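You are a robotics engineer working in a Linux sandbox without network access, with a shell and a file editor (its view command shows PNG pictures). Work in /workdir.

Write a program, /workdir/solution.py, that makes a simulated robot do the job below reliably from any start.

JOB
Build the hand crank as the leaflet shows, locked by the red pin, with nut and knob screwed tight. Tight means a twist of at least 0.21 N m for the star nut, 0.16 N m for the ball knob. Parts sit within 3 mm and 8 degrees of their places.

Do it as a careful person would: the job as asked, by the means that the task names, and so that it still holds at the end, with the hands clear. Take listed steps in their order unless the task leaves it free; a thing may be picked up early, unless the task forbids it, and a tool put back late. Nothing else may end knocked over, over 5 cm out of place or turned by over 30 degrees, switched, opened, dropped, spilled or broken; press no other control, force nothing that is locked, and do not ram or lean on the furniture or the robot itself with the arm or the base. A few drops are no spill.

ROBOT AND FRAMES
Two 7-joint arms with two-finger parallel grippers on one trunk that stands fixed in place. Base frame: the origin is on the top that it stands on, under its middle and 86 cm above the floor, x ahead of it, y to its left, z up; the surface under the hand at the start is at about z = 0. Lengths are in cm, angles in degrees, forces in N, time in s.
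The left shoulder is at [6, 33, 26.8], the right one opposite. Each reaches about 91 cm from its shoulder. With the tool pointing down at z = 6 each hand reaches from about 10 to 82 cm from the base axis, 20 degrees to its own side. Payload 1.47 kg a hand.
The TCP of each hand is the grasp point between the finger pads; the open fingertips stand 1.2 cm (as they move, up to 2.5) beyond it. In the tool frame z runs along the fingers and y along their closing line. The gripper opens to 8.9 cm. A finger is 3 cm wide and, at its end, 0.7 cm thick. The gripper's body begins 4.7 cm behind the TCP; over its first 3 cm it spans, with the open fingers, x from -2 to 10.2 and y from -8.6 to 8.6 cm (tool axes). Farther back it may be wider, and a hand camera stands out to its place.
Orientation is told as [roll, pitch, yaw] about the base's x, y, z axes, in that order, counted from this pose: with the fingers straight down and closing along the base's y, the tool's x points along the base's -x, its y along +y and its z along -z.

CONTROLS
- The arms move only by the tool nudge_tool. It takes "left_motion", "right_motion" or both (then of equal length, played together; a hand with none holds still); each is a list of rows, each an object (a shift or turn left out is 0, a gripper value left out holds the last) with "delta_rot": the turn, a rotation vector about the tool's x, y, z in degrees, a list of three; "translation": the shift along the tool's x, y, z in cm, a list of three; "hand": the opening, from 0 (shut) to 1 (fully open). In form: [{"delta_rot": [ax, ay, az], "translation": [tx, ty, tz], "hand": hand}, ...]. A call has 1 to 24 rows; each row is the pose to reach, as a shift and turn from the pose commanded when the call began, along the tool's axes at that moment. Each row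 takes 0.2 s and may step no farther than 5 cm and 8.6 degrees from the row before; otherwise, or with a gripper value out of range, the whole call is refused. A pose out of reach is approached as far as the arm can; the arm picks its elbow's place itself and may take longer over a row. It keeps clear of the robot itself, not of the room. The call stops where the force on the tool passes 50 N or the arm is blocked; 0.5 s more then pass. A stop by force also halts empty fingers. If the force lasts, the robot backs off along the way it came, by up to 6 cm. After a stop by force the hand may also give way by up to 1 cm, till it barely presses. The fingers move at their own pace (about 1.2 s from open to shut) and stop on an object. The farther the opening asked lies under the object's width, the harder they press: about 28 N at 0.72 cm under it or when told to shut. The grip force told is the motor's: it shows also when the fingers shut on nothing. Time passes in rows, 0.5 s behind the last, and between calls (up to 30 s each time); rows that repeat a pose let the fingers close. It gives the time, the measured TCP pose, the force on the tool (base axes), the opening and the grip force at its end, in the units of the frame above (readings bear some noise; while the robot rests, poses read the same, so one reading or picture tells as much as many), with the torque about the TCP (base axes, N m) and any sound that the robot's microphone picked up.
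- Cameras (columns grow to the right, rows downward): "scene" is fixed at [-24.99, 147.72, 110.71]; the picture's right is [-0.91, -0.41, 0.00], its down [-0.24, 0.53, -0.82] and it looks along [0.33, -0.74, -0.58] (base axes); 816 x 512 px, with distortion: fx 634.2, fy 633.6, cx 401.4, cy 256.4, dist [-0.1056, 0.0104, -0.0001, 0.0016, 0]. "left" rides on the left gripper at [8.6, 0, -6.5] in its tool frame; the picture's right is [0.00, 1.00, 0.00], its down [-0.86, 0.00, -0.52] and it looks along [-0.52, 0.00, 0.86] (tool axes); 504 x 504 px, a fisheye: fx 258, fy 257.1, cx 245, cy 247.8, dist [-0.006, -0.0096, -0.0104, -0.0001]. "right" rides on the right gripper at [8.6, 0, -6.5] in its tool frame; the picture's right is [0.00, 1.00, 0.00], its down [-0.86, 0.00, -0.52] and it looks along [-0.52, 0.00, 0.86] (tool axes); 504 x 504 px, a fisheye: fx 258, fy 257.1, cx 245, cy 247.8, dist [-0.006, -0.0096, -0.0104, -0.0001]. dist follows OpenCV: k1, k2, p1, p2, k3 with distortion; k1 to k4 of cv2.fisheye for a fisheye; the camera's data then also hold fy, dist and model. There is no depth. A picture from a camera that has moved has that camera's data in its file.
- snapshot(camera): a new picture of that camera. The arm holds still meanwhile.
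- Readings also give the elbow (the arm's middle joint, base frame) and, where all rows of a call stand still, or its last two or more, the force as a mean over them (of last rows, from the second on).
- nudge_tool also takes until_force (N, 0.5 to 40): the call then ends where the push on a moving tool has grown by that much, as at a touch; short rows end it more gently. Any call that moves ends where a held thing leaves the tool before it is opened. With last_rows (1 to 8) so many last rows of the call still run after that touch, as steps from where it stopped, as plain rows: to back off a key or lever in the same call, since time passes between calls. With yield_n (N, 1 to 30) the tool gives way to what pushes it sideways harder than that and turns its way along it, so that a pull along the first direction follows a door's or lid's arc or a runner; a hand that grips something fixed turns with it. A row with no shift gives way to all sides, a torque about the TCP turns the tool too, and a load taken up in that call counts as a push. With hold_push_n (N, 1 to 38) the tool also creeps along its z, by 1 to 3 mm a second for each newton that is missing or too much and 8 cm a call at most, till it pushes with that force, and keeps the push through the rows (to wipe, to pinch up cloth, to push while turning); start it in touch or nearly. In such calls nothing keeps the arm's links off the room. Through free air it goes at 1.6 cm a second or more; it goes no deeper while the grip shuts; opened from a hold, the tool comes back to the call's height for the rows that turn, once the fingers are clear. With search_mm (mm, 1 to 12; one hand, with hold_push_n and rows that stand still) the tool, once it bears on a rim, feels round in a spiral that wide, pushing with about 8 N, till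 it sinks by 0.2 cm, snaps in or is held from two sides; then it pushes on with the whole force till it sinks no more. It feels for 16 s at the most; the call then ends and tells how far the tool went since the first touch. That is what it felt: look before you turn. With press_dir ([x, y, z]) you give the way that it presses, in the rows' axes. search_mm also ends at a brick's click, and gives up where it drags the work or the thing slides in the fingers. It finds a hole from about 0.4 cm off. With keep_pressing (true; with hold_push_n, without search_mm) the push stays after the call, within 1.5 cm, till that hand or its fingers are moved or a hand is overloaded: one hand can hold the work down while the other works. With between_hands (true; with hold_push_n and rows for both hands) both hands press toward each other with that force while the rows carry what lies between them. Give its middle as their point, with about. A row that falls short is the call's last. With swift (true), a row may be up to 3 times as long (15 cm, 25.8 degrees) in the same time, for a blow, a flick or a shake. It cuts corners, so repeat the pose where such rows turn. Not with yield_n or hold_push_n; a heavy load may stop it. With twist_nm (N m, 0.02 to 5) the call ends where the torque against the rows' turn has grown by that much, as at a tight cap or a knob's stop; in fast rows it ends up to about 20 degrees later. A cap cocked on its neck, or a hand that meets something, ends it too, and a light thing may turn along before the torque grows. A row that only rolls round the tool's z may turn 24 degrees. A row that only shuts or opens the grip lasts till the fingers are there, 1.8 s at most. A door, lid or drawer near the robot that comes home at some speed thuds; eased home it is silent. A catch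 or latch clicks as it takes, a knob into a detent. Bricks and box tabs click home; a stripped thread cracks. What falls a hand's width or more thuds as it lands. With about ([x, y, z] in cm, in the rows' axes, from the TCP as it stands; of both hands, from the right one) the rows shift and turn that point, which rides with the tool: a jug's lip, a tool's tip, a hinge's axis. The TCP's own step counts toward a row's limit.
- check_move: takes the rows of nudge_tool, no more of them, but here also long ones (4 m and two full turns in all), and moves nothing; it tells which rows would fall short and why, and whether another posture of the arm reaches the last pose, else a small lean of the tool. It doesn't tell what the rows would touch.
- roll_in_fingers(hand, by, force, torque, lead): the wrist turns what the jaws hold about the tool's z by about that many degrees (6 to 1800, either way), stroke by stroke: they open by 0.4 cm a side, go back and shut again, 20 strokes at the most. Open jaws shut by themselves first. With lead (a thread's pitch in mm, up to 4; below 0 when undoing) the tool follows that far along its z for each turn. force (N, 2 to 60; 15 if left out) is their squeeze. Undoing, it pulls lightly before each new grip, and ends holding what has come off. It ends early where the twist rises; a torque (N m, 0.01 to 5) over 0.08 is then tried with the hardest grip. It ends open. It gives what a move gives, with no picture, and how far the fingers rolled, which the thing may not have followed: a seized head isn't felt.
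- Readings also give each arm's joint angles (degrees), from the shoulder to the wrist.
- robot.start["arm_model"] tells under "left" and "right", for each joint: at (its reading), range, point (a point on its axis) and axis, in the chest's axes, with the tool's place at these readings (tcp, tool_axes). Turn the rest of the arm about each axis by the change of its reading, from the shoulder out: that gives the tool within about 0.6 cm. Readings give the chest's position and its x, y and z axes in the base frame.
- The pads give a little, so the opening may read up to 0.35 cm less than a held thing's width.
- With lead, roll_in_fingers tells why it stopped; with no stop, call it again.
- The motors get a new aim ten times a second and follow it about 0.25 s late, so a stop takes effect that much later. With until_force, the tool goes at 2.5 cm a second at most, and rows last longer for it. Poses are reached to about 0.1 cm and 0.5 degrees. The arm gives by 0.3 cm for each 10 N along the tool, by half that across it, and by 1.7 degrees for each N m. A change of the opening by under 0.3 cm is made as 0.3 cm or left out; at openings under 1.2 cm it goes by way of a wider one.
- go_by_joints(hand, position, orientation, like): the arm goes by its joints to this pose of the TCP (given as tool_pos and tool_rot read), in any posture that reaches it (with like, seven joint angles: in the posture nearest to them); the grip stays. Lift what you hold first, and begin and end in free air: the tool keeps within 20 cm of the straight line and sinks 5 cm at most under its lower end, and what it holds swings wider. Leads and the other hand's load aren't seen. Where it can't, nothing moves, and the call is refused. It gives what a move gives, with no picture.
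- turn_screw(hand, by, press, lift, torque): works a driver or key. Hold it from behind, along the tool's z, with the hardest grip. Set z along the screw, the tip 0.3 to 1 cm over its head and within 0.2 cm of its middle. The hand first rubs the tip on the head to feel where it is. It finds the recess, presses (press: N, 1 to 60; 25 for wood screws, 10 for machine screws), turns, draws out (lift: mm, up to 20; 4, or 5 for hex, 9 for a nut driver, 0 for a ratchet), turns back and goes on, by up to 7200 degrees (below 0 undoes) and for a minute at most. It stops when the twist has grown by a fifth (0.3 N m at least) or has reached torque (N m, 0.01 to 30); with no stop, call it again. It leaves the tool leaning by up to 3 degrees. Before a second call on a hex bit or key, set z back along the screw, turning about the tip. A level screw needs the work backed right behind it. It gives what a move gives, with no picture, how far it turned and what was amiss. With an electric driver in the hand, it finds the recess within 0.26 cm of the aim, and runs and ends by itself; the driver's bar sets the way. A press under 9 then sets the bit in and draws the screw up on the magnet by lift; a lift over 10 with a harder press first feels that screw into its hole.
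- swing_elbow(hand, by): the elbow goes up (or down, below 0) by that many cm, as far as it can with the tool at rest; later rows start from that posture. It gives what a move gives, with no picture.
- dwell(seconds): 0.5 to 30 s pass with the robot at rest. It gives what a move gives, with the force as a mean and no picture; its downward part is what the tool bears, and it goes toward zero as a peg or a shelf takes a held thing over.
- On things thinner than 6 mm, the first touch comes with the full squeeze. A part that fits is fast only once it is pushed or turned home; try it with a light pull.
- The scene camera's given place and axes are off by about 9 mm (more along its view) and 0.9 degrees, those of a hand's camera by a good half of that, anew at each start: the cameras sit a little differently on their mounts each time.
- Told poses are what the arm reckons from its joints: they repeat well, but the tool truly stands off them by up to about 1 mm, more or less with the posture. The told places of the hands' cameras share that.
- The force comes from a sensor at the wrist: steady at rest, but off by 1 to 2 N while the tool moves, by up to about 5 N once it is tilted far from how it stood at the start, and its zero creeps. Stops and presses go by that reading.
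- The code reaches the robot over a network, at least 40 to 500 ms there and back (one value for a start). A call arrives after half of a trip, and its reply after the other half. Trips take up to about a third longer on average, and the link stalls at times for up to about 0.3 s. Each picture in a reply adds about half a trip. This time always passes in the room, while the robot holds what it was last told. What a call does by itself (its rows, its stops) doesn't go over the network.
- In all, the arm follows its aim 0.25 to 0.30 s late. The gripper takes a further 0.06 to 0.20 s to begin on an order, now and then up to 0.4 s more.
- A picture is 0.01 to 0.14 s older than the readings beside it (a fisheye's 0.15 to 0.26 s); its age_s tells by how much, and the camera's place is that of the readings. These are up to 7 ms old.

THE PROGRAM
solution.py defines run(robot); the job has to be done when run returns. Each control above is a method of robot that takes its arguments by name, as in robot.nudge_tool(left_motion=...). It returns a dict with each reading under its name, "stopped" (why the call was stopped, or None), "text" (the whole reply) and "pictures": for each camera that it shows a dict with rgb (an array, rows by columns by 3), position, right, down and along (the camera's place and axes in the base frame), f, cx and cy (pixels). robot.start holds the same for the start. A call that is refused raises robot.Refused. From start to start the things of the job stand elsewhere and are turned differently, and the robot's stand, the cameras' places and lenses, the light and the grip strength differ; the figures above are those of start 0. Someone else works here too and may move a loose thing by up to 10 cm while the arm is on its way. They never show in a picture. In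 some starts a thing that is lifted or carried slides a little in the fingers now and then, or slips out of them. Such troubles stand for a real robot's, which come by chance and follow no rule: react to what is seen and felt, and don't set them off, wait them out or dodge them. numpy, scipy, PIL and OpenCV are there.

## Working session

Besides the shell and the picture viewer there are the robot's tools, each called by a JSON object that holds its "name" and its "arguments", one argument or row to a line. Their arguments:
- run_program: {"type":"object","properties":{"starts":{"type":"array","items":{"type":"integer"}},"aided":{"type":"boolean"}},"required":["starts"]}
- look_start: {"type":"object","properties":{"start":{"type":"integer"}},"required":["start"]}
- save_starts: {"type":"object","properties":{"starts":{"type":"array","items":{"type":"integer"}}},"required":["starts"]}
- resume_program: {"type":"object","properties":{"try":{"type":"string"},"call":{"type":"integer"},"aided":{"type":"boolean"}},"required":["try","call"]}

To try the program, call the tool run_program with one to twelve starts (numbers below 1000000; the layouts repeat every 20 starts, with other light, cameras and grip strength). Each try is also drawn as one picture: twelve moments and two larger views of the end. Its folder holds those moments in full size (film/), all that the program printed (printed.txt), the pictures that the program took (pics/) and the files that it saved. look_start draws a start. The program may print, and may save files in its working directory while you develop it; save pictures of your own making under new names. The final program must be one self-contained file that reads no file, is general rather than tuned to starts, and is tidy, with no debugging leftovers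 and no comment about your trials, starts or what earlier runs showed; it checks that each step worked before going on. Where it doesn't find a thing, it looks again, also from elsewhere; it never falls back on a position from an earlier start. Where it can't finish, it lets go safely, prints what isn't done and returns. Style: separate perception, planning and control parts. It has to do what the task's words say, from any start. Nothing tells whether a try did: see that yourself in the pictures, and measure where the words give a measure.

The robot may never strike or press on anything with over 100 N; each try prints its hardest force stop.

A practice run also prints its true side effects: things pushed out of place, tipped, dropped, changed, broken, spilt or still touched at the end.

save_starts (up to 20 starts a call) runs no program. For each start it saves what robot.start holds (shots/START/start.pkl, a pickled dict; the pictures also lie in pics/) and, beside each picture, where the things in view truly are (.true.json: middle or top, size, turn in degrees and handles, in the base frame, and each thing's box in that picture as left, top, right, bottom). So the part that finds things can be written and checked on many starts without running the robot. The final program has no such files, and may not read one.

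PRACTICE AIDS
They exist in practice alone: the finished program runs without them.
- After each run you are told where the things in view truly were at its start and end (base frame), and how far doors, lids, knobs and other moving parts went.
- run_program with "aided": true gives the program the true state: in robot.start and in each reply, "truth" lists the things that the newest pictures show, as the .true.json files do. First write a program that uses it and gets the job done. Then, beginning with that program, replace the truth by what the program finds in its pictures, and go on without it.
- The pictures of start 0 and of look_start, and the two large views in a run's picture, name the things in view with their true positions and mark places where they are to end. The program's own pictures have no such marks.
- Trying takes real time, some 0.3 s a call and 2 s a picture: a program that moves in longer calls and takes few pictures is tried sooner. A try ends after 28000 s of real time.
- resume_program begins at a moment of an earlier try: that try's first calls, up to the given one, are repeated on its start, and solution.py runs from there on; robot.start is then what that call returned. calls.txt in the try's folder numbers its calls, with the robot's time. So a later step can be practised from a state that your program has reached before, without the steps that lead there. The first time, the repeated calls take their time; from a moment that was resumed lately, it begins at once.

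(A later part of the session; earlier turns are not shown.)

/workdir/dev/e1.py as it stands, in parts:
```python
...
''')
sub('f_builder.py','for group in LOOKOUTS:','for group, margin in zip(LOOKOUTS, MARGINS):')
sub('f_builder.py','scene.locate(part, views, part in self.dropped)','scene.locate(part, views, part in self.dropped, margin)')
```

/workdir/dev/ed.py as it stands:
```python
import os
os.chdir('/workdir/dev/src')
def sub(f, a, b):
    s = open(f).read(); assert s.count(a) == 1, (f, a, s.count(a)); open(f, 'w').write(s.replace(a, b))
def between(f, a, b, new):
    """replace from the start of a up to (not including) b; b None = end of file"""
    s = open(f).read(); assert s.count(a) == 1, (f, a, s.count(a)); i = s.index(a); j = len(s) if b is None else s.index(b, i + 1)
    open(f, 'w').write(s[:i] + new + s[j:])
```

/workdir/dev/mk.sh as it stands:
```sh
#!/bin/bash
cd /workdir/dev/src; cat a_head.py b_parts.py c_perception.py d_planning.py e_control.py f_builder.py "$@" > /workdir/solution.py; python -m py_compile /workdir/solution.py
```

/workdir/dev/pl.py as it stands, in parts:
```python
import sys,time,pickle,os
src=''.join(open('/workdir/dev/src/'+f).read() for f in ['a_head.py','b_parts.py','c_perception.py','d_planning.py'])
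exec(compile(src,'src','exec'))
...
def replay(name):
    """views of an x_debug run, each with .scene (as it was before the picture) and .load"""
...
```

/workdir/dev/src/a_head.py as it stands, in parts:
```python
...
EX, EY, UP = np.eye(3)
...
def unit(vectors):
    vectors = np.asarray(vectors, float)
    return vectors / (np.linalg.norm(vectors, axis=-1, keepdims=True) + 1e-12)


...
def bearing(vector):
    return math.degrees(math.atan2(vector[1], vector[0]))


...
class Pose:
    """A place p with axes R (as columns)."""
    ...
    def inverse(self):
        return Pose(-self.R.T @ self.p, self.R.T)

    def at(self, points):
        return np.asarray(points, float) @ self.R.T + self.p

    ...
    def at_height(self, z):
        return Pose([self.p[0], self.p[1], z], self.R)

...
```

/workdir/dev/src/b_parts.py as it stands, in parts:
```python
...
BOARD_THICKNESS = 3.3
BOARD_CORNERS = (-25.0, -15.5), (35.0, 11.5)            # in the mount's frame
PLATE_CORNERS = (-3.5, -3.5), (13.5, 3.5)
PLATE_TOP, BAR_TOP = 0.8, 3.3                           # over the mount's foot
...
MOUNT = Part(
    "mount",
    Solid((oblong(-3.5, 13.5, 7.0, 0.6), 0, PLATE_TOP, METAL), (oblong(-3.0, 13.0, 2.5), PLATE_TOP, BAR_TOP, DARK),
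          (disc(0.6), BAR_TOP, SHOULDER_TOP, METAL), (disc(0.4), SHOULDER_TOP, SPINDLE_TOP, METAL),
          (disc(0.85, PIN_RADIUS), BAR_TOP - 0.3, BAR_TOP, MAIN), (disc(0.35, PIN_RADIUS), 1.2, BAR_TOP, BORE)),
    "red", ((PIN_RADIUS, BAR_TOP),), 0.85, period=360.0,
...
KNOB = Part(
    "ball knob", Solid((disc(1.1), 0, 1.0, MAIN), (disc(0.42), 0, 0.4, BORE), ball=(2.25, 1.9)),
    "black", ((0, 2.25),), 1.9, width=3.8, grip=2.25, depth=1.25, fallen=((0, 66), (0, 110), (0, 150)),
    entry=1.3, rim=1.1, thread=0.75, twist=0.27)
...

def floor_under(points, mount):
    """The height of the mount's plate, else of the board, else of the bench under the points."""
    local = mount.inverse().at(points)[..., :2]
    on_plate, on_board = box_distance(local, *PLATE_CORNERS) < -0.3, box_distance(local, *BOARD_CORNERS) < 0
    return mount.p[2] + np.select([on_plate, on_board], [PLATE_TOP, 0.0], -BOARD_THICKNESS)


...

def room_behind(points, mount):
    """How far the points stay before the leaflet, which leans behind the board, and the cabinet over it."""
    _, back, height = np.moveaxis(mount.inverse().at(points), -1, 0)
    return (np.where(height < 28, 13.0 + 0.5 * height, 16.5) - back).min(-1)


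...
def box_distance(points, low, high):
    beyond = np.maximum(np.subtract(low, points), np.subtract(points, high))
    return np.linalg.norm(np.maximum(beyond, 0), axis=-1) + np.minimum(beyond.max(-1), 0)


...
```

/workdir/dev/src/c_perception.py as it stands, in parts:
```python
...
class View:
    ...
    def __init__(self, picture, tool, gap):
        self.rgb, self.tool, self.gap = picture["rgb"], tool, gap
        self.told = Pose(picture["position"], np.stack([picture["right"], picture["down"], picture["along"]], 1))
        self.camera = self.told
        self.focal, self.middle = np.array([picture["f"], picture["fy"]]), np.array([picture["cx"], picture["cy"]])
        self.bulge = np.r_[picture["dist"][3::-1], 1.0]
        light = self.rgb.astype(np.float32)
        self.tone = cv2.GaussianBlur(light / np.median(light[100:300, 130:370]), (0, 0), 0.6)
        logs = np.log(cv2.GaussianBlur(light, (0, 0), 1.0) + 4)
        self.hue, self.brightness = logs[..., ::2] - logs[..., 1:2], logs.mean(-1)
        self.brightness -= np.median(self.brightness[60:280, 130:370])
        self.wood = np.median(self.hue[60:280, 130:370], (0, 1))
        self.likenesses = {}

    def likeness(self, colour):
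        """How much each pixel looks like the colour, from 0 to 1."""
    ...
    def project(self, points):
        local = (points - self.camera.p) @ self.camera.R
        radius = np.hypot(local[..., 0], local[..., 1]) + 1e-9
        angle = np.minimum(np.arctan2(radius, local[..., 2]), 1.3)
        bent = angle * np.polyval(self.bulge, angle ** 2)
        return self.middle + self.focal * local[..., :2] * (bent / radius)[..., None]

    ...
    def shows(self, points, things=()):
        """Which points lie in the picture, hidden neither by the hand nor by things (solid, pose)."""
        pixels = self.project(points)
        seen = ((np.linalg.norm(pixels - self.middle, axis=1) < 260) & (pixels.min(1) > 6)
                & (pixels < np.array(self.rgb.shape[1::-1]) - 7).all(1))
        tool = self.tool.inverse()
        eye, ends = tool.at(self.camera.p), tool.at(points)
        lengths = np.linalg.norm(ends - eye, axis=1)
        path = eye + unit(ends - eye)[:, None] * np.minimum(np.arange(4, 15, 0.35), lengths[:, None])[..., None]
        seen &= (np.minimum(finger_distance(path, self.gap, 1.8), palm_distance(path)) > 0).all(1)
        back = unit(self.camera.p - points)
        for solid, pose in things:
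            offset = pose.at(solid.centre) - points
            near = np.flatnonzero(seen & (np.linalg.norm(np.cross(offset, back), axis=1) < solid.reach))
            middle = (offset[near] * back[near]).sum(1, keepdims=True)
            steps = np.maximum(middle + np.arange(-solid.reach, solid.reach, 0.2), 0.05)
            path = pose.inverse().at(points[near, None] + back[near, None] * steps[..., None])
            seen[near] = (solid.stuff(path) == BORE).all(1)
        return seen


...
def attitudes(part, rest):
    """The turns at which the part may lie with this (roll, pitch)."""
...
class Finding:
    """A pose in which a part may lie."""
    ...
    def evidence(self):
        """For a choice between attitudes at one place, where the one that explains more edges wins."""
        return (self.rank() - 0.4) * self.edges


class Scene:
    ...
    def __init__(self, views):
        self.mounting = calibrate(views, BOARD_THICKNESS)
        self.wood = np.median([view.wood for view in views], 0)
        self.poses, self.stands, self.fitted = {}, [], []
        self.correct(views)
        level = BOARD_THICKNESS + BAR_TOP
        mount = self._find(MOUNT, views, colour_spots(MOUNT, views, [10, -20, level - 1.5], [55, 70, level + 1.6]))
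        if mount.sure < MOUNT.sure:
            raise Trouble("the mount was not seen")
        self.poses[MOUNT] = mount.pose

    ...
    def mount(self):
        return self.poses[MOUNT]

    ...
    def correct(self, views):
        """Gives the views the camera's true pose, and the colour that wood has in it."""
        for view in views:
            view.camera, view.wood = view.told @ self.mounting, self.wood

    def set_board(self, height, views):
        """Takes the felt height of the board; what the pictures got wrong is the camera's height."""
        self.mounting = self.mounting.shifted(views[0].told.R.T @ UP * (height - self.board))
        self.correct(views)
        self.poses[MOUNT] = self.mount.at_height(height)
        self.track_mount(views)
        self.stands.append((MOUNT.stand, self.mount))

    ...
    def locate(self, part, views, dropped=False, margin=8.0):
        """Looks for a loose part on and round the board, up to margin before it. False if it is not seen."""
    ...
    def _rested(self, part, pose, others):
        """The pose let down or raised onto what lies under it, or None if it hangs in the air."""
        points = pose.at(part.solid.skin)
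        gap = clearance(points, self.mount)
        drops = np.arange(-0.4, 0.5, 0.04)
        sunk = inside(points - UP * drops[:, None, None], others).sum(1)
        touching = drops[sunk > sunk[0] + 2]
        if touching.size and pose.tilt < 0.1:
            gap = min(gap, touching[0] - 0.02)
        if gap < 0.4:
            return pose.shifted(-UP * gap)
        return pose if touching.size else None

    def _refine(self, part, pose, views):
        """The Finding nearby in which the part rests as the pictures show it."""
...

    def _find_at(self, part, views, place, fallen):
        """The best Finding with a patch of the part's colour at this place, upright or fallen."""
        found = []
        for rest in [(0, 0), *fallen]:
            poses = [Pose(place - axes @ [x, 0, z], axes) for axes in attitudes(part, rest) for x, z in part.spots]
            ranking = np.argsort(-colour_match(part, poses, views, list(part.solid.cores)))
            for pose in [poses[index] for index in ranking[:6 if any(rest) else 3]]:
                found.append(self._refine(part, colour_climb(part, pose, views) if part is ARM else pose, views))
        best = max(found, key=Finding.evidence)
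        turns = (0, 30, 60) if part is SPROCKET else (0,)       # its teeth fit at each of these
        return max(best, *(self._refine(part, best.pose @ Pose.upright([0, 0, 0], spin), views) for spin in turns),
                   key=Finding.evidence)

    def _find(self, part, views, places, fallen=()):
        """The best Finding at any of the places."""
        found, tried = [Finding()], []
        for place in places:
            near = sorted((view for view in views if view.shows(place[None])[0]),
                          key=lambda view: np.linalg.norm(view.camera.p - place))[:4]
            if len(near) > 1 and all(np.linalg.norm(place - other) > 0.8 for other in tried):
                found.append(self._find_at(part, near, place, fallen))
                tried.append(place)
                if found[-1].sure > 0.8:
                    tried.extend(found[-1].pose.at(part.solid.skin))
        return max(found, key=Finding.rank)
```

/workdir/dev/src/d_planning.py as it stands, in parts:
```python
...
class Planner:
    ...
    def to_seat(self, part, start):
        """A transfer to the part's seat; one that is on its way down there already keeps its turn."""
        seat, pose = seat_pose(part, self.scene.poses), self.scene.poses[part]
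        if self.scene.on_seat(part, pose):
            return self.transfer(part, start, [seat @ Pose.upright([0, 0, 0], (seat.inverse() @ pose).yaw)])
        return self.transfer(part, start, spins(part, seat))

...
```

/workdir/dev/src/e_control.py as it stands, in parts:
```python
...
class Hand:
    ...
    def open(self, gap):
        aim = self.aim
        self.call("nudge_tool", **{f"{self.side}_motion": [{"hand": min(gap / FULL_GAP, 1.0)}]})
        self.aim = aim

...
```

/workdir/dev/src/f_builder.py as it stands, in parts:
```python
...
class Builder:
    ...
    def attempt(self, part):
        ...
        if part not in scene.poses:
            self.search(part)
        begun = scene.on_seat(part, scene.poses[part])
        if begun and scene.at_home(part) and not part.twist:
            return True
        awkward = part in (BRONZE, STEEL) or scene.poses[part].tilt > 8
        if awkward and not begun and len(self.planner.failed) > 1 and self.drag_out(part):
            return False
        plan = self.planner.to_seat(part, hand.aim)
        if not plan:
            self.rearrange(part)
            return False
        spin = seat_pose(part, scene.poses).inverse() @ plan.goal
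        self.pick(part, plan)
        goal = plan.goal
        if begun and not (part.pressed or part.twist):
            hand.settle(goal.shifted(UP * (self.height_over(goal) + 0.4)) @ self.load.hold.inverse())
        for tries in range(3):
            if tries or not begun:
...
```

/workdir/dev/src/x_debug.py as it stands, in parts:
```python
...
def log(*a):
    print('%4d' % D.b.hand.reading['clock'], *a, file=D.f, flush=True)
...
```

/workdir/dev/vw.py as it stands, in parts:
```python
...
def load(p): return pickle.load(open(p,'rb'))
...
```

{"name": "resume_program", "arguments": {
  "try": "053_start15",
  "call": 760,
  "aided": true
}}

```text
start 15: the program ran to its end; ended at 3039 s after 1104 calls; force stops 0; side effects: none; picture: runs/054_start15/film.png
truly, at the start (base frame, cm): bronze thrust washer middle [26.8, 38.0, 4.3], turned -90.0 degrees; brass bushing middle [30.3, 45.5, 5.2], turned -90.0 degrees; chain sprocket middle [38.3, 39.0, 5.1], turned -90.0 degrees; crank arm middle [41.8, 2.2, 4.5], turned -90.0 degrees; steel top washer middle [25.8, 30.0, 4.2], turned -90.0 degrees; lock pin middle [31.3, -3.5, 6.9], turned -90.0 degrees; star nut middle [26.3, 12.0, 4.1], turned -90.0 degrees; ball knob middle [28.3, 4.0, 5.3], turned -90.0 degrees; bottom right sixteen-drawer parts cabinet drawer middle [61.3, 30.5, 38.9], slid to 0.0 (shut 0.0, open 12.5); crank leaflet middle [58.0, 18.0, 13.0], turned -90.0 degrees; crank mount middle [36.3, 21.0, 8.1], turned -90.0 degrees; paint can lid middle [58.0, 60.0, 9.8], turned -90.0 degrees; nail middle [56.0, -25.0, 8.1], slid to 0.0 (shut 0.0, open 3.6); plywood sample middle [30.0, 61.0, 0.6], turned 90.0 degrees; crank parts board middle [34.3, 21.0, 4.3],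 turned -90.0 degrees; block with a started nail middle [56.0, -25.0, 3.2], turned 83.0 degrees
truly, at the end (base frame, cm): chain sprocket middle [36.3, 26.1, 8.9], turned -93.0 degrees; crank arm middle [36.0, 20.2, 9.9], turned -93.0 degrees; steel top washer middle [36.3, 26.1, 10.9], turned -92.0 degrees; lock pin middle [36.1, 19.6, 8.1], turned -122.0 degrees; star nut middle [36.3, 26.1, 11.9], turned -112.0 degrees; ball knob middle [18.9, -8.3, 1.9], turned 165.0 degrees; crank mount middle [36.3, 21.1, 8.1], turned -90.0 degrees; crank parts board middle [34.3, 21.0, 4.3], turned -90.0 degrees; burred steel strip middle [41.0, -25.0, 0.3], turned 86.0 degrees; nail middle [56.0, -25.0, 8.1], slid to 0.0 (shut 0.0, open 3.6); bottom right sixteen-drawer parts cabinet drawer middle [61.3, 30.5, 38.9], slid to 0.0 (shut 0.0, open 12.5); crank leaflet middle [58.0, 18.0, 13.0], turned -90.0 degrees; corded drill middle [39.1, -50.1, 3.1], turned -180.0 degrees; block with a started nail middle [56.0, -25.0, 3.2], turned 83.0 degrees; drill trigger middle [37.1, -48.4, 2.3], slid to -0.0 (shut 0.0, open 0.8); drill chuck middle [50.6, -43.5, 3.1], turned to 0.0 degrees (shut 0.0, open 360.0)
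truly, parts that move: bottom right sixteen-drawer parts cabinet drawer slides from 0 (shut) to 125 (open) mm: 0 at the start, 0 to 0 on the way, 0 at the end; nail slides from 0 (shut) to 36 (open) mm: 0 at the start, 0 to 0 on the way, 0 at the end; drill trigger slides from 0 (shut) to 8 (open) mm: -0 at the start, -0 to -0 on the way, -0 at the end; drill chuck turns from 0 (shut) to 360 (open) degrees: 0 at the start, 0 to 0 on the way, 0 at the end
ball knob: it is no longer where it was
ball knob: it is not seen on its seat
ball knob: it is nowhere to be seen
ball knob: it is nowhere to be seen
ball knob: it is no longer where it was
ball knob: the fingers met something beside it
ball knob: it is nowhere to be seen
ball knob: it is no longer where it was
ball knob: it is nowhere to be seen
ball knob: it is no longer where it was
ball knob: it is nowhere to be seen
ball knob: it is nowhere to be seen
Stopped: the ball knob could not be fitted
Not fitted: ball knob
```

```bash
cd /workdir; d=$(ls -d runs/* | tail -1); echo $d; cut -c1-200 $d/dbg.txt | head -70
```

```text
runs/054_start15
1179 ===== ball knob pic 0
1187 track_mount True [36.24 20.97  8.07] t0.0 y-90.6 TRUE d[-0.06 -0.13 -0.03] t0 y-90.0 
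1187 track_arm True [36.29 20.15  9.89] t3.4 y-90.4 TRUE d[-0.01 -0.05 -0.01] t3 y-90.0 
1187 inspect ball knob False 0.01/0.19 False 
1220 track_mount True [36.24 20.96  8.07] t0.0 y-90.5 TRUE d[-0.06 -0.14 -0.03] t0 y-90.0 
1220 _find ball knob 2 0.23 [ 40.14 -20.82   4.64] t0.0 y-0.0 TRUE d[ 43.94 -35.22   2.84] t68 y105.0 
1220 _find ball knob 3 0.35 [ 41.78 -16.29   1.93] t110.2 y179.8 TRUE d[ 45.58 -30.69   0.13] t68 y105.0 (12s)
1263 track_mount True [36.24 20.99  8.07] t0.0 y-90.6 TRUE d[-0.06 -0.11 -0.03] t0 y-90.0 
1263 _find ball knob 2 0.13 [36.81 27.3   6.12] t0.0 y0.0 TRUE d[40.61 12.9   4.32] t68 y105.0 
1263 _find ball knob 3 0.28 [ 40.89 -19.59   2.02] t0.0 y0.0 TRUE d[ 44.69 -33.99   0.22] t68 y105.0 (13s)
1301 track_mount True [36.23 20.99  8.07] t0.0 y-90.7 TRUE d[-0.07 -0.11 -0.03] t0 y-90.0 
1301 _find ball knob 2 0.35 [34.38 14.95  6.88] t0.0 y-0.0 TRUE d[38.18  0.55  5.08] t68 y105.0 
1301 _find ball knob 3 0.76 [-3.7  14.34  2.16] t45.6 y-143.2 TRUE d[ 0.1  -0.06  0.36] t68 y105.0 (20s)
1301 transfer ball knob lean 0 at [-0.   -0.   -1.25] goal t3 grasp [-4.46 13.77  3.1 ] y-143 l46 release y-94 l3 checks 2 
1339 confirm ball knob False 0.44/0.44 [-3.7  14.34  2.16] t45.6 y-143.2 TRUE d[ 0.1  -0.06  0.36] t68 y105.0 
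1339 TROUBLE it is no longer where it was [-4.46 13.77  7.76] 5.35 
1343 ===== ball knob pic 25
1352 track_mount True [36.24 20.96  8.07] t0.0 y-90.6 TRUE d[-0.06 -0.14 -0.03] t0 y-90.0 
1352 track_arm True [36.3  20.15  9.88] t3.4 y-90.5 TRUE d[-0.   -0.05 -0.02] t3 y-90.0 
1352 inspect ball knob False 0.01/0.20 False 
1385 track_mount True [36.24 20.96  8.07] t0.0 y-90.6 TRUE d[-0.06 -0.14 -0.03] t0 y-90.0 
1385 _find ball knob 2 0.24 [ 40.83 -13.66   4.18] t0.0 y-0.0 TRUE d[ 44.63 -28.06   2.38] t68 y105.0 
1385 _find ball knob 3 0.42 [ 41.41 -15.97   2.02] t0.0 y0.0 TRUE d[ 45.21 -30.37   0.22] t68 y105.0 (12s)
1428 track_mount True [36.24 21.    8.07] t0.0 y-90.6 TRUE d[-0.06 -0.1  -0.03] t0 y-90.0 
1428 _find ball knob 2 0.14 [36.87 27.3   6.12] t0.0 y0.0 TRUE d[40.67 12.9   4.32] t68 y105.0 
1428 _find ball knob 3 0.39 [35.78 28.32  6.13] t158.8 y-3.0 TRUE d[39.58 13.92  4.33] t68 y105.0 (13s)
1467 track_mount True [36.24 21.    8.07] t0.0 y-90.7 TRUE d[-0.06 -0.1  -0.03] t0 y-90.0 
1467 _find ball knob 2 0.32 [34.38 14.92  6.85] t0.0 y0.0 TRUE d[38.18  0.52  5.05] t68 y105.0 
1467 _find ball knob 3 0.80 [-3.66 14.35  2.14] t47.0 y-146.0 TRUE d[ 0.14 -0.05  0.34] t68 y105.0 (19s)
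1467 transfer ball knob lean 0 at [-0.74 -0.11 -1.04] goal t3 grasp [-4.35 14.22  3.71] y-124 l47 release y-94 l3 checks 2 
1506 confirm ball knob True 0.67/0.67 [-3.95 14.47  2.14] t47.3 y-146.0 TRUE d[-0.15  0.07  0.34] t68 y105.0 
1519 confirm ball knob False 0.51/0.51 [-3.95 14.47  2.14] t47.3 y-146.2 TRUE d[-0.35  0.27  0.34] t68 y104.0 
1519 in_hand 0.74 [-0.42  0.23  0.35] [-0.   1.7 -0. ] 
1533 in_hand 0.98 [-0.69  0.02 -0.09] [  0.  -17.7  -0. ] 
1533 check_hold [36.25 13.24 14.24] t14.2 y-121.1 TRUE d[-0.25  0.34  0.14] t24 y113.0 3.81 
1533 track_mount True [36.27 20.98  8.07] t0.0 y-90.5 TRUE d[-0.03 -0.12 -0.03] t0 y-90.0 
1533 track_arm True [36.33 20.1   9.86] t3.6 y-90.4 TRUE d[ 0.03 -0.1  -0.04] t3 y-90.0 
1546 find_hole [-0.14  0.07  0.64] 
1547 lower True 0.58 [-0.04  0.12] [-0.2 -3.1  1.2] 
1558 track_mount True [36.24 20.97  8.07] t0.0 y-90.6 TRUE d[-0.06 -0.13 -0.03] t0 y-90.0 
1558 track_arm True [36.01 20.14  9.87] t3.6 y-93.0 TRUE d[ 0.01 -0.06 -0.03] t4 y-93.0 
1558 inspect ball knob False 0.00/0.21 False 
1558 TROUBLE it is not seen on its seat [36.36 19.48 19.48] 8.89 
1560 ===== ball knob pic 54
1567 track_mount True [36.24 20.99  8.07] t0.0 y-90.5 TRUE d[-0.06 -0.11 -0.03] t0 y-90.0 
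1567 track_arm True [36.01 20.16  9.88] t3.4 y-92.9 TRUE d[ 0.01 -0.04 -0.02] t4 y-93.0 
1567 inspect ball knob False 0.00/0.22 False 
1597 track_mount True [36.25 20.97  8.07] t0.0 y-90.5 TRUE d[-0.05 -0.13 -0.03] t0 y-90.0 
1597 _find ball knob 2 0.32 [19.79 -6.15  5.32] t0.0 y-0.0 TRUE d[0.99 2.25 3.42] t115 y169.0 
1597 _find ball knob 3 0.54 [18.45 -8.65  2.02] t146.4 y-17.4 TRUE d[-0.35 -0.25  0.12] t115 y169.0 (15s)
1642 track_mount True [36.25 21.    8.07] t0.0 y-90.6 TRUE d[-0.05 -0.1  -0.03] t0 y-90.0 
1642 _find ball knob 2 0.29 [19.41 -6.48  5.32] t0.0 y0.0 TRUE d[0.61 1.92 3.42] t115 y169.0 
1642 _find ball knob 3 0.37 [35.6  28.76  5.92] t75.4 y-29.1 TRUE d[16.8  37.16  4.02] t115 y169.0 (16s)
1684 track_mount True [36.24 20.99  8.07] t0.0 y-90.7 TRUE d[-0.06 -0.11 -0.03] t0 y-90.0 
1684 _find ball knob 2 0.41 [19.05 -7.09  4.02] t0.0 y-0.0 TRUE d[0.25 1.31 2.12] t115 y169.0 
1684 _find ball knob 3 0.41 [19.05 -7.09  4.02] t0.0 y-0.0 TRUE d[0.25 1.31 2.12] t115 y169.0 (21s)
1684 TROUBLE it is nowhere to be seen [15.01  8.04 20.07] 8.89 
1711 ===== ball knob pic 78
1719 track_mount True [36.25 20.96  8.07] t0.0 y-90.5 TRUE d[-0.05 -0.14 -0.03] t0 y-90.0 
1719 track_arm True [36.02 20.14  9.86] t3.6 y-92.9 TRUE d[ 0.02 -0.06 -0.04] t4 y-93.0 
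1719 inspect ball knob False 0.00/0.23 False 
1749 track_mount True [36.25 20.98  8.07] t0.0 y-90.5 TRUE d[-0.05 -0.12 -0.03] t0 y-90.0 
1749 _find ball knob 2 0.35 [19.84 -6.06  5.32] t0.0 y-0.0 TRUE d[1.04 2.34 3.42] t115 y169.0 
1749 _find ball knob 3 0.40 [19.19 -7.11  4.3 ] t0.0 y-0.0 TRUE d[0.39 1.29 2.4 ] t115 y169.0 (15s)
1795 track_mount True [36.24 21.    8.07] t0.0 y-90.6 TRUE d[-0.06 -0.1  -0.03] t0 y-90.0 
1795 _find ball knob 2 0.33 [19.12 -7.    4.26] t0.0 y-0.0 TRUE d[0.32 1.4  2.36] t115 y169.0 
1795 _find ball knob 3 0.42 [18.63 -8.65  2.02] t0.0 y0.0 TRUE d[-0.17 -0.25  0.12] t115 y169.0 (15s)
1835 track_mount True [36.24 21.01  8.07] t0.0 y-90.7 TRUE d[-0.06 -0.09 -0.03] t0 y-90.0 
1835 _find ball knob 2 0.39 [19.06 -7.14  4.02] t0.0 y-0.0 TRUE d[0.26 1.26 2.12] t115 y169.0 
1835 _find ball knob 3 0.39 [19.06 -7.14  4.02] t0.0 y-0.0 TRUE d[0.26 1.26 2.12] t115 y169.0 (21s)
```

```bash
cd /workdir/dev; cat > t20.py <<'EOF'
from pl import *
V=replay('054_start15')
ims=[]
def tp(v):
    t=[t for t in v.truth if 'ball knob' in t['name']]
    if not t: return None
    t=t[0]; return np.array(t['centre']),t['tilt'],t['yaw']
def crop(v,c,txt):
    q=v.project(c); r=3.2*v.focal[0]/np.linalg.norm(c-v.camera.p); k=90/r
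    M=np.array([[k,0,90-k*q[0]],[0,k,90-k*q[1]]]); im=np.uint8(255*(cv2.warpAffine(v.rgb,M,(180,180),flags=cv2.INTER_CUBIC)/255)**.6)
    lk=cv2.warpAffine(v.likeness('black')*v.unhidden,M,(180,180)); cv2.putText(im,txt,(3,14),0,.45,(255,0,0),1)
    return np.vstack([im,np.uint8(255*lk)[...,None].repeat(3,2)])
for i,v in enumerate(V[:80]): print(i,v.tag,round(v.clock),end=' | ')
A=[crop(V[i],np.array([-3.8,14.4,1.8]),str(i)) for i in (18,19,20,21,22,23,24,49)]
B=[crop(V[i],np.array([18.8,-8.4,1.9]),str(i)) for i in (58,59,60,68,69,73,74,75)]
cv2.imwrite('o.png',np.vstack([np.hstack(A),np.hstack(B)])[...,::-1])
EOF
python t20.py
```

```text
Traceback (most recent call last):
  File "/workdir/dev/t20.py", line 2, in <module>
    V=replay('054_start15')
  File "/workdir/dev/pl.py", line 51, in replay
    v=View(l['cam'],Pose(*l['tool']),l['gap']); v.tag=l['tag']; v.truth=l['truth']; v.part=BY.get(l['part']); v.clock=l['clock']
  File "src", line 430, in __init__
KeyError: 'rgb'
```

View /workdir/dev/o.png

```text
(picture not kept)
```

```bash
cd /workdir/dev; cat rl.py; ls ../runs/054_start15/pics | wc -l; ls ../runs/054_start15/pics | head -5; python -c "
import pickle;L=pickle.load(open('../runs/054_start15/log.pkl','rb'));print(len(L))"
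```

```text
import pickle,glob,numpy as np
from PIL import Image
def run(d):
    L=pickle.load(open(d+'/log.pkl','rb'))
    P=sorted(glob.glob(d+'/pics/*_left.png'),key=lambda p:int(p.split('/')[-1].split('_')[0]))[1:]
    for l,p in zip(L,P):
        l['cam']['rgb']=np.array(Image.open(p).convert('RGB')); l['path']=p
    return L
526
1001_left.json
1001_left.png
1015_left.json
1015_left.png
1025_left.json
263
```

```bash
cd /workdir/dev; sed -i 's/\[1:\]$/[-len(L):]/' rl.py; python t20.py | cut -c1-1500
```

```text
0 look_from/inspect 1185 | 1 look_from/inspect 1187 | 2 look_from/search 1195 | 3 look_from/search 1198 | 4 look_from/search 1202 | 5 look_from/search 1206 | 6 look_from/search 1209 | 7 look_from/search 1213 | 8 look_from/search 1216 | 9 look_from/search 1220 | 10 look_from/search 1243 | 11 look_from/search 1246 | 12 look_from/search 1249 | 13 look_from/search 1252 | 14 look_from/search 1255 | 15 look_from/search 1258 | 16 look_from/search 1260 | 17 look_from/search 1264 | 18 look_from/search 1285 | 19 look_from/search 1289 | 20 look_from/search 1292 | 21 look_from/search 1295 | 22 look_from/search 1298 | 23 look_from/search 1301 | 24 pick/attempt 1339 | 25 look_from/inspect 1350 | 26 look_from/inspect 1352 | 27 look_from/search 1360 | 28 look_from/search 1362 | 29 look_from/search 1366 | 30 look_from/search 1371 | 31 look_from/search 1374 | 32 look_from/search 1378 | 33 look_from/search 1381 | 34 look_from/search 1385 | 35 look_from/search 1406 | 36 look_from/search 1409 | 37 look_from/search 1412 | 38 look_from/search 1415 | 39 look_from/search 1419 | 40 look_from/search 1422 | 41 look_from/search 1425 | 42 look_from/search 1428 | 43 look_from/search 1450 | 44 look_from/search 1454 | 45 look_from/search 1458 | 46 look_from/search 1461 | 47 look_from/search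 1464 | 48 look_from/search 1467 | 49 pick/attempt 1506 | 50 pick/attempt 1519 | 51 aim/attempt 1534 | 52 look_from/inspect 1556 | 53 look_from/inspect 1558 | 54 look_from/inspect 1566 | 55 look_from/inspect 1568 | 56 look
```

View /workdir/dev/o.png

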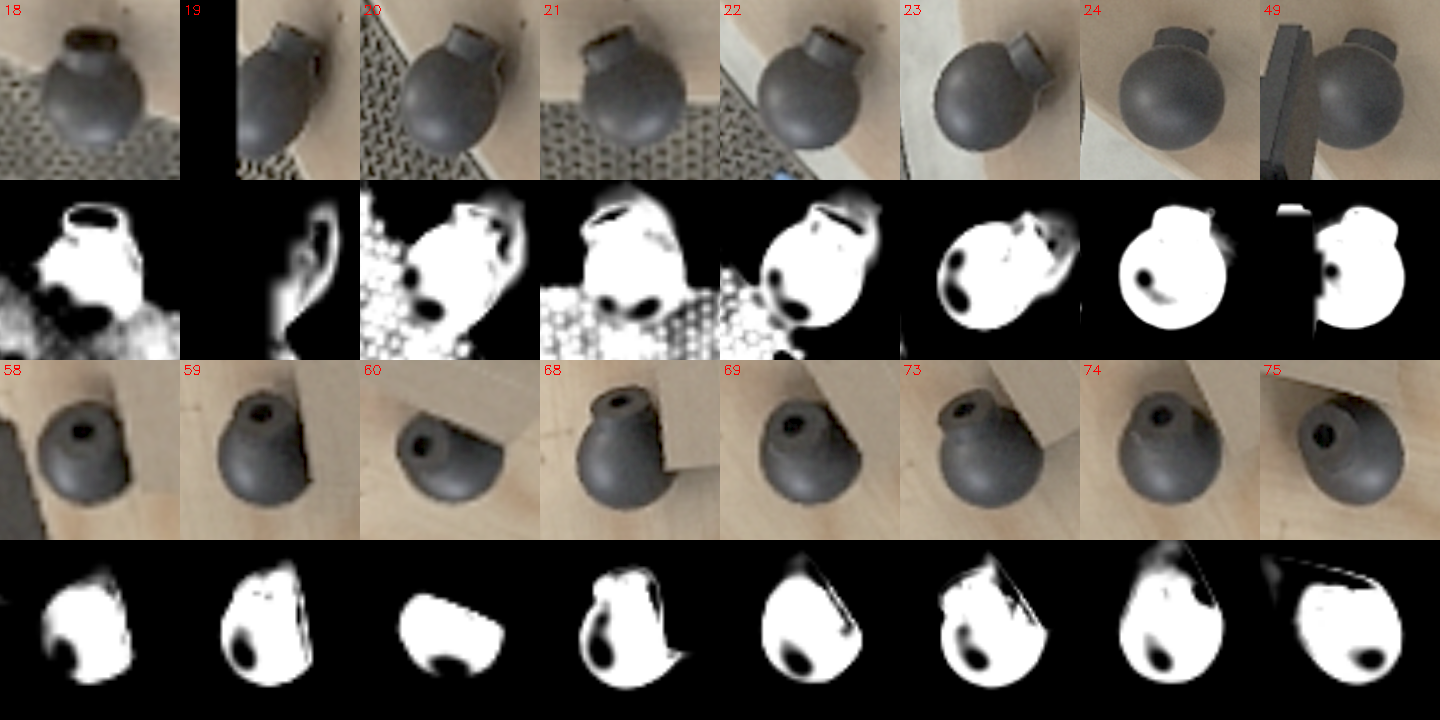

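```bash
cd /workdir/dev; cat > e2.py <<'EOF'
from ed import *
sub('c_perception.py','''        self.camera = self.told
''','''        self.camera, self.mount = self.told, None
''')
sub('c_perception.py','''hidden neither by the hand nor by things (solid, pose)."""''','''hidden neither by the hand, the board nor things (solid, pose)."""''')
sub('c_perception.py','''        back = unit(self.camera.p - points)
        for solid, pose in things:''','''        back = unit(self.camera.p - points)
        if self.mount and things:
            under = self.mount.p[2] - points[:, 2:]
            crossings = self.mount.inverse().at(points + back * under / back[:, 2:])
            seen &= (under[:, 0] < 0.5) | (box_distance(crossings[:, :2], *BOARD_CORNERS) > 0)
        for solid, pose in things:''')
sub('c_perception.py','''        """Gives the views the camera's true pose, and the colour that wood has in it."""
        for view in views:
            view.camera, view.wood = view.told @ self.mounting, self.wood
''','''        """Gives the views the camera's true pose, the colour that wood has in it, and the place of the work."""
        for view in views:
            view.camera, view.wood, view.mount = view.told @ self.mounting, self.wood, self.poses.get(MOUNT)
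''')
sub('c_perception.py','''        self.correct(views)
        self.poses[MOUNT] = self.mount.at_height(height)
''','''        self.poses[MOUNT] = self.mount.at_height(height)
        self.correct(views)
''')
EOF
python e2.py; cat > t21.py <<'EOF'
from pl import *
V=replay('054_start15'); W=replay('053_start15')[0].scene.wood
for v in V[:80]: v.wood=W
def s_(f): return 't%.0f y%.0f %s sure %.2f n%d ev %.0f'%(f.pose.tilt,bearing(f.pose.axis),f.pose.at([0,0,2.25]),f.sure,f.edges,f.evidence())
for vs,pl,mg in ((V[18:24],[-3.8,14.3,1.9],26),(V[56:64],[18.7,-8.5,1.9],8),(V[64:72],[18.7,-8.5,1.9],8),(V[72:78],[18.7,-8.5,1.9],26)):
    s=vs[0].scene; s.poses.pop(KNOB,None); pl=np.array(pl)
    near=sorted((v for v in vs if v.shows(pl[None])[0]),key=lambda v:np.linalg.norm(v.camera.p-pl))[:4]
    F=[s._refine(KNOB,Pose(pl-a@[0,0,2.25],a),near) for rest in KNOB.fallen for a in attitudes(KNOB,rest)[::2]]
    print('all:',*[s_(f) for f in sorted(F,key=Finding.evidence)[::-1][:3]],sep='\n  ')
    old=s._find
    def fd(part,views,places,*a): r=old(part,views,places,*a); print('  places',np.array(places).tolist(),'\n  ->',s_(r)); return r
    s._find=fd; print(s.locate(KNOB,vs,True,mg))
EOF
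python t21.py | cut -c1-260 | sed 's/\(\.[0-9]\)[0-9]\{6,\}/\1/g'
```

```text
all:
  t66 y-151 [-3.95 14.26  1.87] sure 0.82 n320 ev 135
  t89 y-142 [-4.   14.26  1.86] sure 0.68 n370 ev 103
  t159 y2 [-3.97 14.26  1.85] sure 0.65 n375 ev 93
  places [[5.4, 1.8, 5.0], [-0.5, 14.3, 5.0], [3.9, 0.3, 5.0], [35.4, 14.8, 5.0]] 
  -> t0 y-23 [-1.44 14.52  4.74] sure 0.31 n299 ev -14
  places [[-3.0, 14.3, 1.4], [4.4, 1.3, 1.4], [-5.0, 14.3, -0.0], [3.9, -0.6, -0.0]
  -> t46 y-145 [-3.78 14.26  2.28] sure 0.78 n271 ev 102
True
all:
  t62 y56 [18.82 -8.55  3.92] sure 0.32 n184 ev -14
  t66 y-103 [18.73 -8.6   3.89] sure 0.35 n270 ev -15
  t48 y13 [18.74 -8.61  3.67] sure 0.32 n180 ev -15
  places [[20.4, -5.6, 5.0], [49.9, 0.3, 5.0], [48.4, 18.8, 5.0], [39.9, -13.6, 5.0]] 
  -> t0 y64 [19.74 -6.06  5.5 ] sure 0.34 n246 ev -5
  places [[18.4, -8.6, 1.4], [19.4, -6.6, 3.4], [17.4, -10.6, -0.0], [49.9, 17.8, 1.9], [
  -> t0 y3 [18.8  -8.45  2.2 ] sure 0.78 n146 ev 61
True
all:
  t68 y-114 [18.9  -8.53  3.96] sure 0.35 n302 ev -14
  t115 y-100 [18.82 -8.55  3.88] sure 0.35 n388 ev -19
  t119 y6 [19.21 -8.21  4.43] sure 0.32 n257 ev -19
  places [[36.4, 28.3, 5.5], [19.9, -6.6, 5.0], [49.9, 0.3, 5.0], [49.4, 21.3, 5.0]] 
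  -> t0 y80 [19.08 -7.13  4.2 ] sure 0.29 n237 ev -18
  places [[18.4, -8.6, 1.4], [19.4, -6.6, 3.4], [36.4, 28.3, 5.4], [17.9, -10.6, -0.0], 
  -> t75 y-29 [35.75 28.68  5.96] sure 0.40 n259 ev 1
False
all:
  t115 y25 [19.05 -8.17  4.34] sure 0.30 n313 ev -31
  t51 y57 [18.9  -8.46  3.97] sure 0.28 n266 ev -32
  t66 y-107 [18.89 -8.46  3.85] sure 0.30 n329 ev -33
  places [[18.9, -6.1, 5.0], [4.9, 1.3, 5.0], [6.4, 2.8, 5.0], [3.9, -0.6, 5.0]] 
  -> t0 y25 [19.12 -6.94  4.44] sure 0.41 n294 ev 13
  places [[18.9, -8.6, 0.9], [18.9, -6.6, 3.9], [18.4, -10.6, -0.0], [4.4, 0.8, 0.9], [18
  -> t0 y25 [19.12 -6.94  4.44] sure 0.41 n294 ev 13
False
```

```bash
cd /workdir/dev; cat > e3.py <<'EOF'
from ed import *
between('b_parts.py','def floor_under(points, mount):','def room_behind','''def floor_under(points, mount, inset=0.0):
    """The height of the mount's plate, else of the board less an inset, else of the bench under the points."""
    local = mount.inverse().at(points)[..., :2]
    on_plate, on_board = box_distance(local, *PLATE_CORNERS) < -0.3, box_distance(local, *BOARD_CORNERS) < -inset
    return mount.p[2] + np.select([on_plate, on_board], [PLATE_TOP, 0.0], -BOARD_THICKNESS)


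def clearance(points, mount, inset=0.0):
    """How far the lowest of the points stays over that floor."""
    return (points[..., 2] - floor_under(points, mount, inset)).min(-1)


''')
sub('c_perception.py','''        gap = clearance(points, self.mount)
''','''        gap = clearance(points, self.mount, 0.7 * (pose.at(part.solid.centre)[2] < self.board))
''')
sub('c_perception.py','''                found.append(self._find_at(part, near, place, fallen))
                tried.append(place)
''','''                found.append(self._find_at(part, near, place, fallen))
                tried.append(place)
                if part is KNOB and fallen and found[-1].sure > 0.4:    # its foot is best sought round its ball
                    again = self._find_at(part, near, found[-1].pose.at(UP * part.grip), fallen)
                    found[-1] = max(found[-1], again, key=Finding.evidence)
''')
sub('f_builder.py','''        plan = self.planner.to_seat(part, hand.aim)
        if not plan:
''','''        unsteady = part is KNOB and awkward and not begun       # set on crooked, it would roll off its stud
        plan = None if unsteady else self.planner.to_seat(part, hand.aim)
        if not plan:
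''')
EOF
python e3.py; python t21.py | cut -c1-200 | grep -v places
```

```text
all:
  t66 y-151 [-3.95 14.26  1.87] sure 0.82 n320 ev 135
  t89 y-142 [-4.   14.26  1.86] sure 0.68 n370 ev 103
  t159 y2 [-3.97 14.26  1.85] sure 0.65 n375 ev 93
  -> t0 y-23 [-1.44 14.52  4.74] sure 0.31 n299 ev -14
  -> t66 y-152 [-3.96 14.26  1.86] sure 0.82 n321 ev 133
True
all:
  t115 y-99 [18.75 -8.59  1.85] sure 0.89 n265 ev 130
  t102 y-115 [18.76 -8.57  1.86] sure 0.78 n241 ev 91
  t102 y-174 [18.76 -8.58  1.86] sure 0.90 n177 ev 89
  -> t0 y64 [19.74 -6.06  5.5 ] sure 0.34 n246 ev -5
  -> t69 y-179 [18.76 -8.55  1.87] sure 0.94 n144 ev 77
True
all:
  t115 y-100 [18.75 -8.58  1.85] sure 0.84 n312 ev 138
  t100 y-169 [18.75 -8.55  1.87] sure 0.90 n202 ev 100
  t102 y-116 [18.75 -8.56  1.87] sure 0.76 n269 ev 97
  -> t0 y80 [19.08 -7.13  4.2 ] sure 0.29 n237 ev -18
  -> t67 y-170 [18.75 -8.56  1.86] sure 0.93 n164 ev 87
True
all:
  t114 y-101 [18.76 -8.55  1.85] sure 0.91 n380 ev 193
  t123 y-122 [18.77 -8.52  1.85] sure 0.73 n382 ev 127
  t101 y-171 [18.78 -8.5   1.86] sure 0.88 n254 ev 123
  -> t0 y31 [18.83 -8.28  2.2 ] sure 0.72 n229 ev 83
  -> t115 y-101 [18.76 -8.54  1.87] sure 0.91 n391 ev 200
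True
```

```bash
cd /workdir/dev; cat > e4.py <<'EOF'
from ed import *
sub('c_perception.py','''    def _find_at(self, part, views, place, fallen):
        """The best Finding with a patch of the part's colour at this place, upright or fallen."""''','''    def _find_at(self, part, views, place, fallen, tries=6):
        """The best Finding with a patch of the part's colour at this place, from some tries for each way to lie."""''')
sub('c_perception.py','ranking[:6 if any(rest) else 3]','ranking[:tries if any(rest) else 3]')
sub('c_perception.py','''                if part is KNOB and fallen and found[-1].sure > 0.4:    # its foot is best sought round its ball
                    again = self._find_at(part, near, found[-1].pose.at(UP * part.grip), fallen)
''','''                if part is KNOB and fallen and found[-1].sure > 0.4:    # its foot is sought all round its ball
                    again = self._find_at(part, near, found[-1].pose.at(UP * part.grip), fallen, 24)
''')
EOF
python e4.py; sed -i 's/^    F=\[.*$//; s/^    print(.all:.*$//' t21.py; time python t21.py | cut -c1-200 | grep -v places; ./mk.sh x_debug.py x_res.py
```

```text
  -> t0 y-23 [-1.44 14.52  4.74] sure 0.31 n299 ev -14
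  -> t66 y-152 [-3.96 14.26  1.86] sure 0.82 n321 ev 133
True
  -> t0 y64 [19.74 -6.06  5.5 ] sure 0.34 n246 ev -5
  -> t116 y-99 [18.75 -8.58  1.86] sure 0.90 n274 ev 137
True
  -> t0 y80 [19.08 -7.13  4.2 ] sure 0.29 n237 ev -18
  -> t115 y-100 [18.75 -8.58  1.87] sure 0.85 n307 ev 137
True
  -> t0 y31 [18.83 -8.28  2.2 ] sure 0.72 n229 ev 83
  -> t115 y-101 [18.76 -8.54  1.87] sure 0.91 n391 ev 200
True
real	3m7.027s
user	5m39.820s
sys	0m3.564s
```

{"name": "resume_program", "arguments": {
  "try": "053_start15",
  "call": 760,
  "aided": true
}}

```text
start 15: the program ran to its end; ended at 1691 s after 235 calls; force stops 0; side effects: none; picture: runs/055_start15/film.png
truly, at the start (base frame, cm): bronze thrust washer middle [26.8, 38.0, 4.3], turned -90.0 degrees; brass bushing middle [30.3, 45.5, 5.2], turned -90.0 degrees; chain sprocket middle [38.3, 39.0, 5.1], turned -90.0 degrees; crank arm middle [41.8, 2.2, 4.5], turned -90.0 degrees; steel top washer middle [25.8, 30.0, 4.2], turned -90.0 degrees; lock pin middle [31.3, -3.5, 6.9], turned -90.0 degrees; star nut middle [26.3, 12.0, 4.1], turned -90.0 degrees; ball knob middle [28.3, 4.0, 5.3], turned -90.0 degrees; bottom right sixteen-drawer parts cabinet drawer middle [61.3, 30.5, 38.9], slid to 0.0 (shut 0.0, open 12.5); crank leaflet middle [58.0, 18.0, 13.0], turned -90.0 degrees; crank mount middle [36.3, 21.0, 8.1], turned -90.0 degrees; paint can lid middle [58.0, 60.0, 9.8], turned -90.0 degrees; nail middle [56.0, -25.0, 8.1], slid to 0.0 (shut 0.0, open 3.6); plywood sample middle [30.0, 61.0, 0.6], turned 90.0 degrees; crank parts board middle [34.3, 21.0, 4.3], turned -90.0 degrees; block with a started nail middle [56.0, -25.0, 3.2], turned 83.0 degrees
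truly, at the end (base frame, cm): chain sprocket middle [36.3, 26.0, 8.9], turned -91.0 degrees; crank arm middle [36.3, 20.2, 9.9], turned -91.0 degrees; steel top washer middle [36.3, 26.1, 10.9], turned -92.0 degrees; lock pin middle [36.3, 19.6, 8.0], turned -121.0 degrees; star nut middle [36.3, 26.0, 11.9], turned -112.0 degrees; ball knob middle [36.2, 13.4, 11.5], turned 153.0 degrees; crank mount middle [36.3, 21.0, 8.1], turned -90.0 degrees; crank parts board middle [34.3, 21.0, 4.3], turned -90.0 degrees; burred steel strip middle [41.0, -25.0, 0.3], turned 86.0 degrees; nail middle [56.0, -25.0, 8.1], slid to 0.0 (shut 0.0, open 3.6); bottom right sixteen-drawer parts cabinet drawer middle [61.3, 30.5, 38.9], slid to 0.0 (shut 0.0, open 12.5); crank leaflet middle [58.0, 18.0, 13.0], turned -90.0 degrees; corded drill middle [39.1, -50.1, 3.1], turned -180.0 degrees; block with a started nail middle [56.0, -25.0, 3.2], turned 83.0 degrees; drill trigger middle [37.1, -48.4, 2.3], slid to -0.0 (shut 0.0, open 0.8); drill chuck middle [50.6, -43.5, 3.1], turned to 0.0 degrees (shut 0.0, open 360.0)
truly, parts that move: bottom right sixteen-drawer parts cabinet drawer slides from 0 (shut) to 125 (open) mm: 0 at the start, 0 to 0 on the way, 0 at the end; nail slides from 0 (shut) to 36 (open) mm: 0 at the start, 0 to 0 on the way, 0 at the end; drill trigger slides from 0 (shut) to 8 (open) mm: -0 at the start, -0 to -0 on the way, -0 at the end; drill chuck turns from 0 (shut) to 360 (open) degrees: 0 at the start, 0 to 0 on the way, 0 at the end
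The crank is built, locked and screwed tight.
```

{"name": "resume_program", "arguments": {
  "try": "053_start7",
  "call": 682,
  "aided": true
}}

```text
start 7: the program ran to its end; ended at 2557 s after 770 calls; force stops 0; side effects: none; picture: runs/056_start7/film.png
truly, at the start (base frame, cm): bronze thrust washer middle [21.8, 38.0, 4.3], turned -90.0 degrees; brass bushing middle [25.3, 45.5, 5.2], turned -90.0 degrees; chain sprocket middle [33.3, 39.0, 5.1], turned -90.0 degrees; crank arm middle [36.8, 2.2, 4.5], turned -90.0 degrees; steel top washer middle [20.8, 30.0, 4.2], turned -90.0 degrees; lock pin middle [26.3, -3.5, 6.9], turned -90.0 degrees; star nut middle [21.3, 12.0, 4.1], turned -90.0 degrees; ball knob middle [23.3, 4.0, 5.3], turned -90.0 degrees; wing nut middle [53.4, 32.0, 38.1], turned 102.0 degrees; paint can lid middle [53.0, 60.0, 9.8], turned -90.0 degrees; bottom right sixteen-drawer parts cabinet drawer middle [56.3, 30.5, 38.9], slid to 0.0 (shut 0.0, open 12.5); crank leaflet middle [53.0, 18.0, 13.0], turned -90.0 degrees; blue paint can middle [53.0, 60.0, 4.9], turned -90.0 degrees; crank mount middle [31.3, 21.0, 8.1], turned -90.0 degrees; plywood sample middle [25.0, 61.0, 0.6], turned 90.0 degrees; crank parts board middle [29.3, 21.0, 4.3], turned -90.0 degrees
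truly, at the end (base frame, cm): chain sprocket middle [31.3, 26.1, 8.9], turned 179.0 degrees; crank arm middle [31.3, 20.3, 9.9], turned -91.0 degrees; steel top washer middle [31.3, 26.1, 10.9], turned -105.0 degrees; lock pin middle [31.2, 19.6, 8.0], turned -90.0 degrees; star nut middle [31.3, 26.1, 11.9], turned -75.0 degrees; ball knob middle [31.2, 13.4, 11.5], turned -105.0 degrees; crank mount middle [31.3, 21.1, 8.1], turned -90.0 degrees; crank parts board middle [29.3, 21.0, 4.3], turned -90.0 degrees; bottom right sixteen-drawer parts cabinet drawer middle [56.3, 30.5, 38.9], slid to 0.0 (shut 0.0, open 12.5); nail middle [51.0, -25.0, 8.1], slid to 0.0 (shut 0.0, open 3.6); crank leaflet middle [53.0, 18.0, 13.0], turned -90.0 degrees; burred steel strip middle [36.0, -25.0, 0.3], turned 86.0 degrees; block with a started nail middle [51.0, -25.0, 3.2], turned 83.0 degrees; corded drill middle [34.1, -50.1, 3.1], turned 180.0 degrees; drill chuck middle [45.6, -43.5, 3.1], turned to 0.0 degrees (shut 0.0, open 360.0); drill trigger middle [32.1, -48.4, 2.3], slid to -0.0 (shut 0.0, open 0.8)
truly, parts that move: bottom right sixteen-drawer parts cabinet drawer slides from 0 (shut) to 125 (open) mm: 0 at the start, 0 to 0 on the way, 0 at the end; nail slides from 0 (shut) to 36 (open) mm: 0 at the start, 0 to 0 on the way, 0 at the end; drill chuck turns from 0 (shut) to 360 (open) degrees: 0 at the start, 0 to 0 on the way, 0 at the end; drill trigger slides from 0 (shut) to 8 (open) mm: -0 at the start, -0 to -0 on the way, -0 at the end
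ball knob: the fingers met something beside it
ball knob: the fingers met something beside it
ball knob: it slipped out of the fingers
ball knob: it slipped out of the fingers
The crank is built, locked and screwed tight.
```

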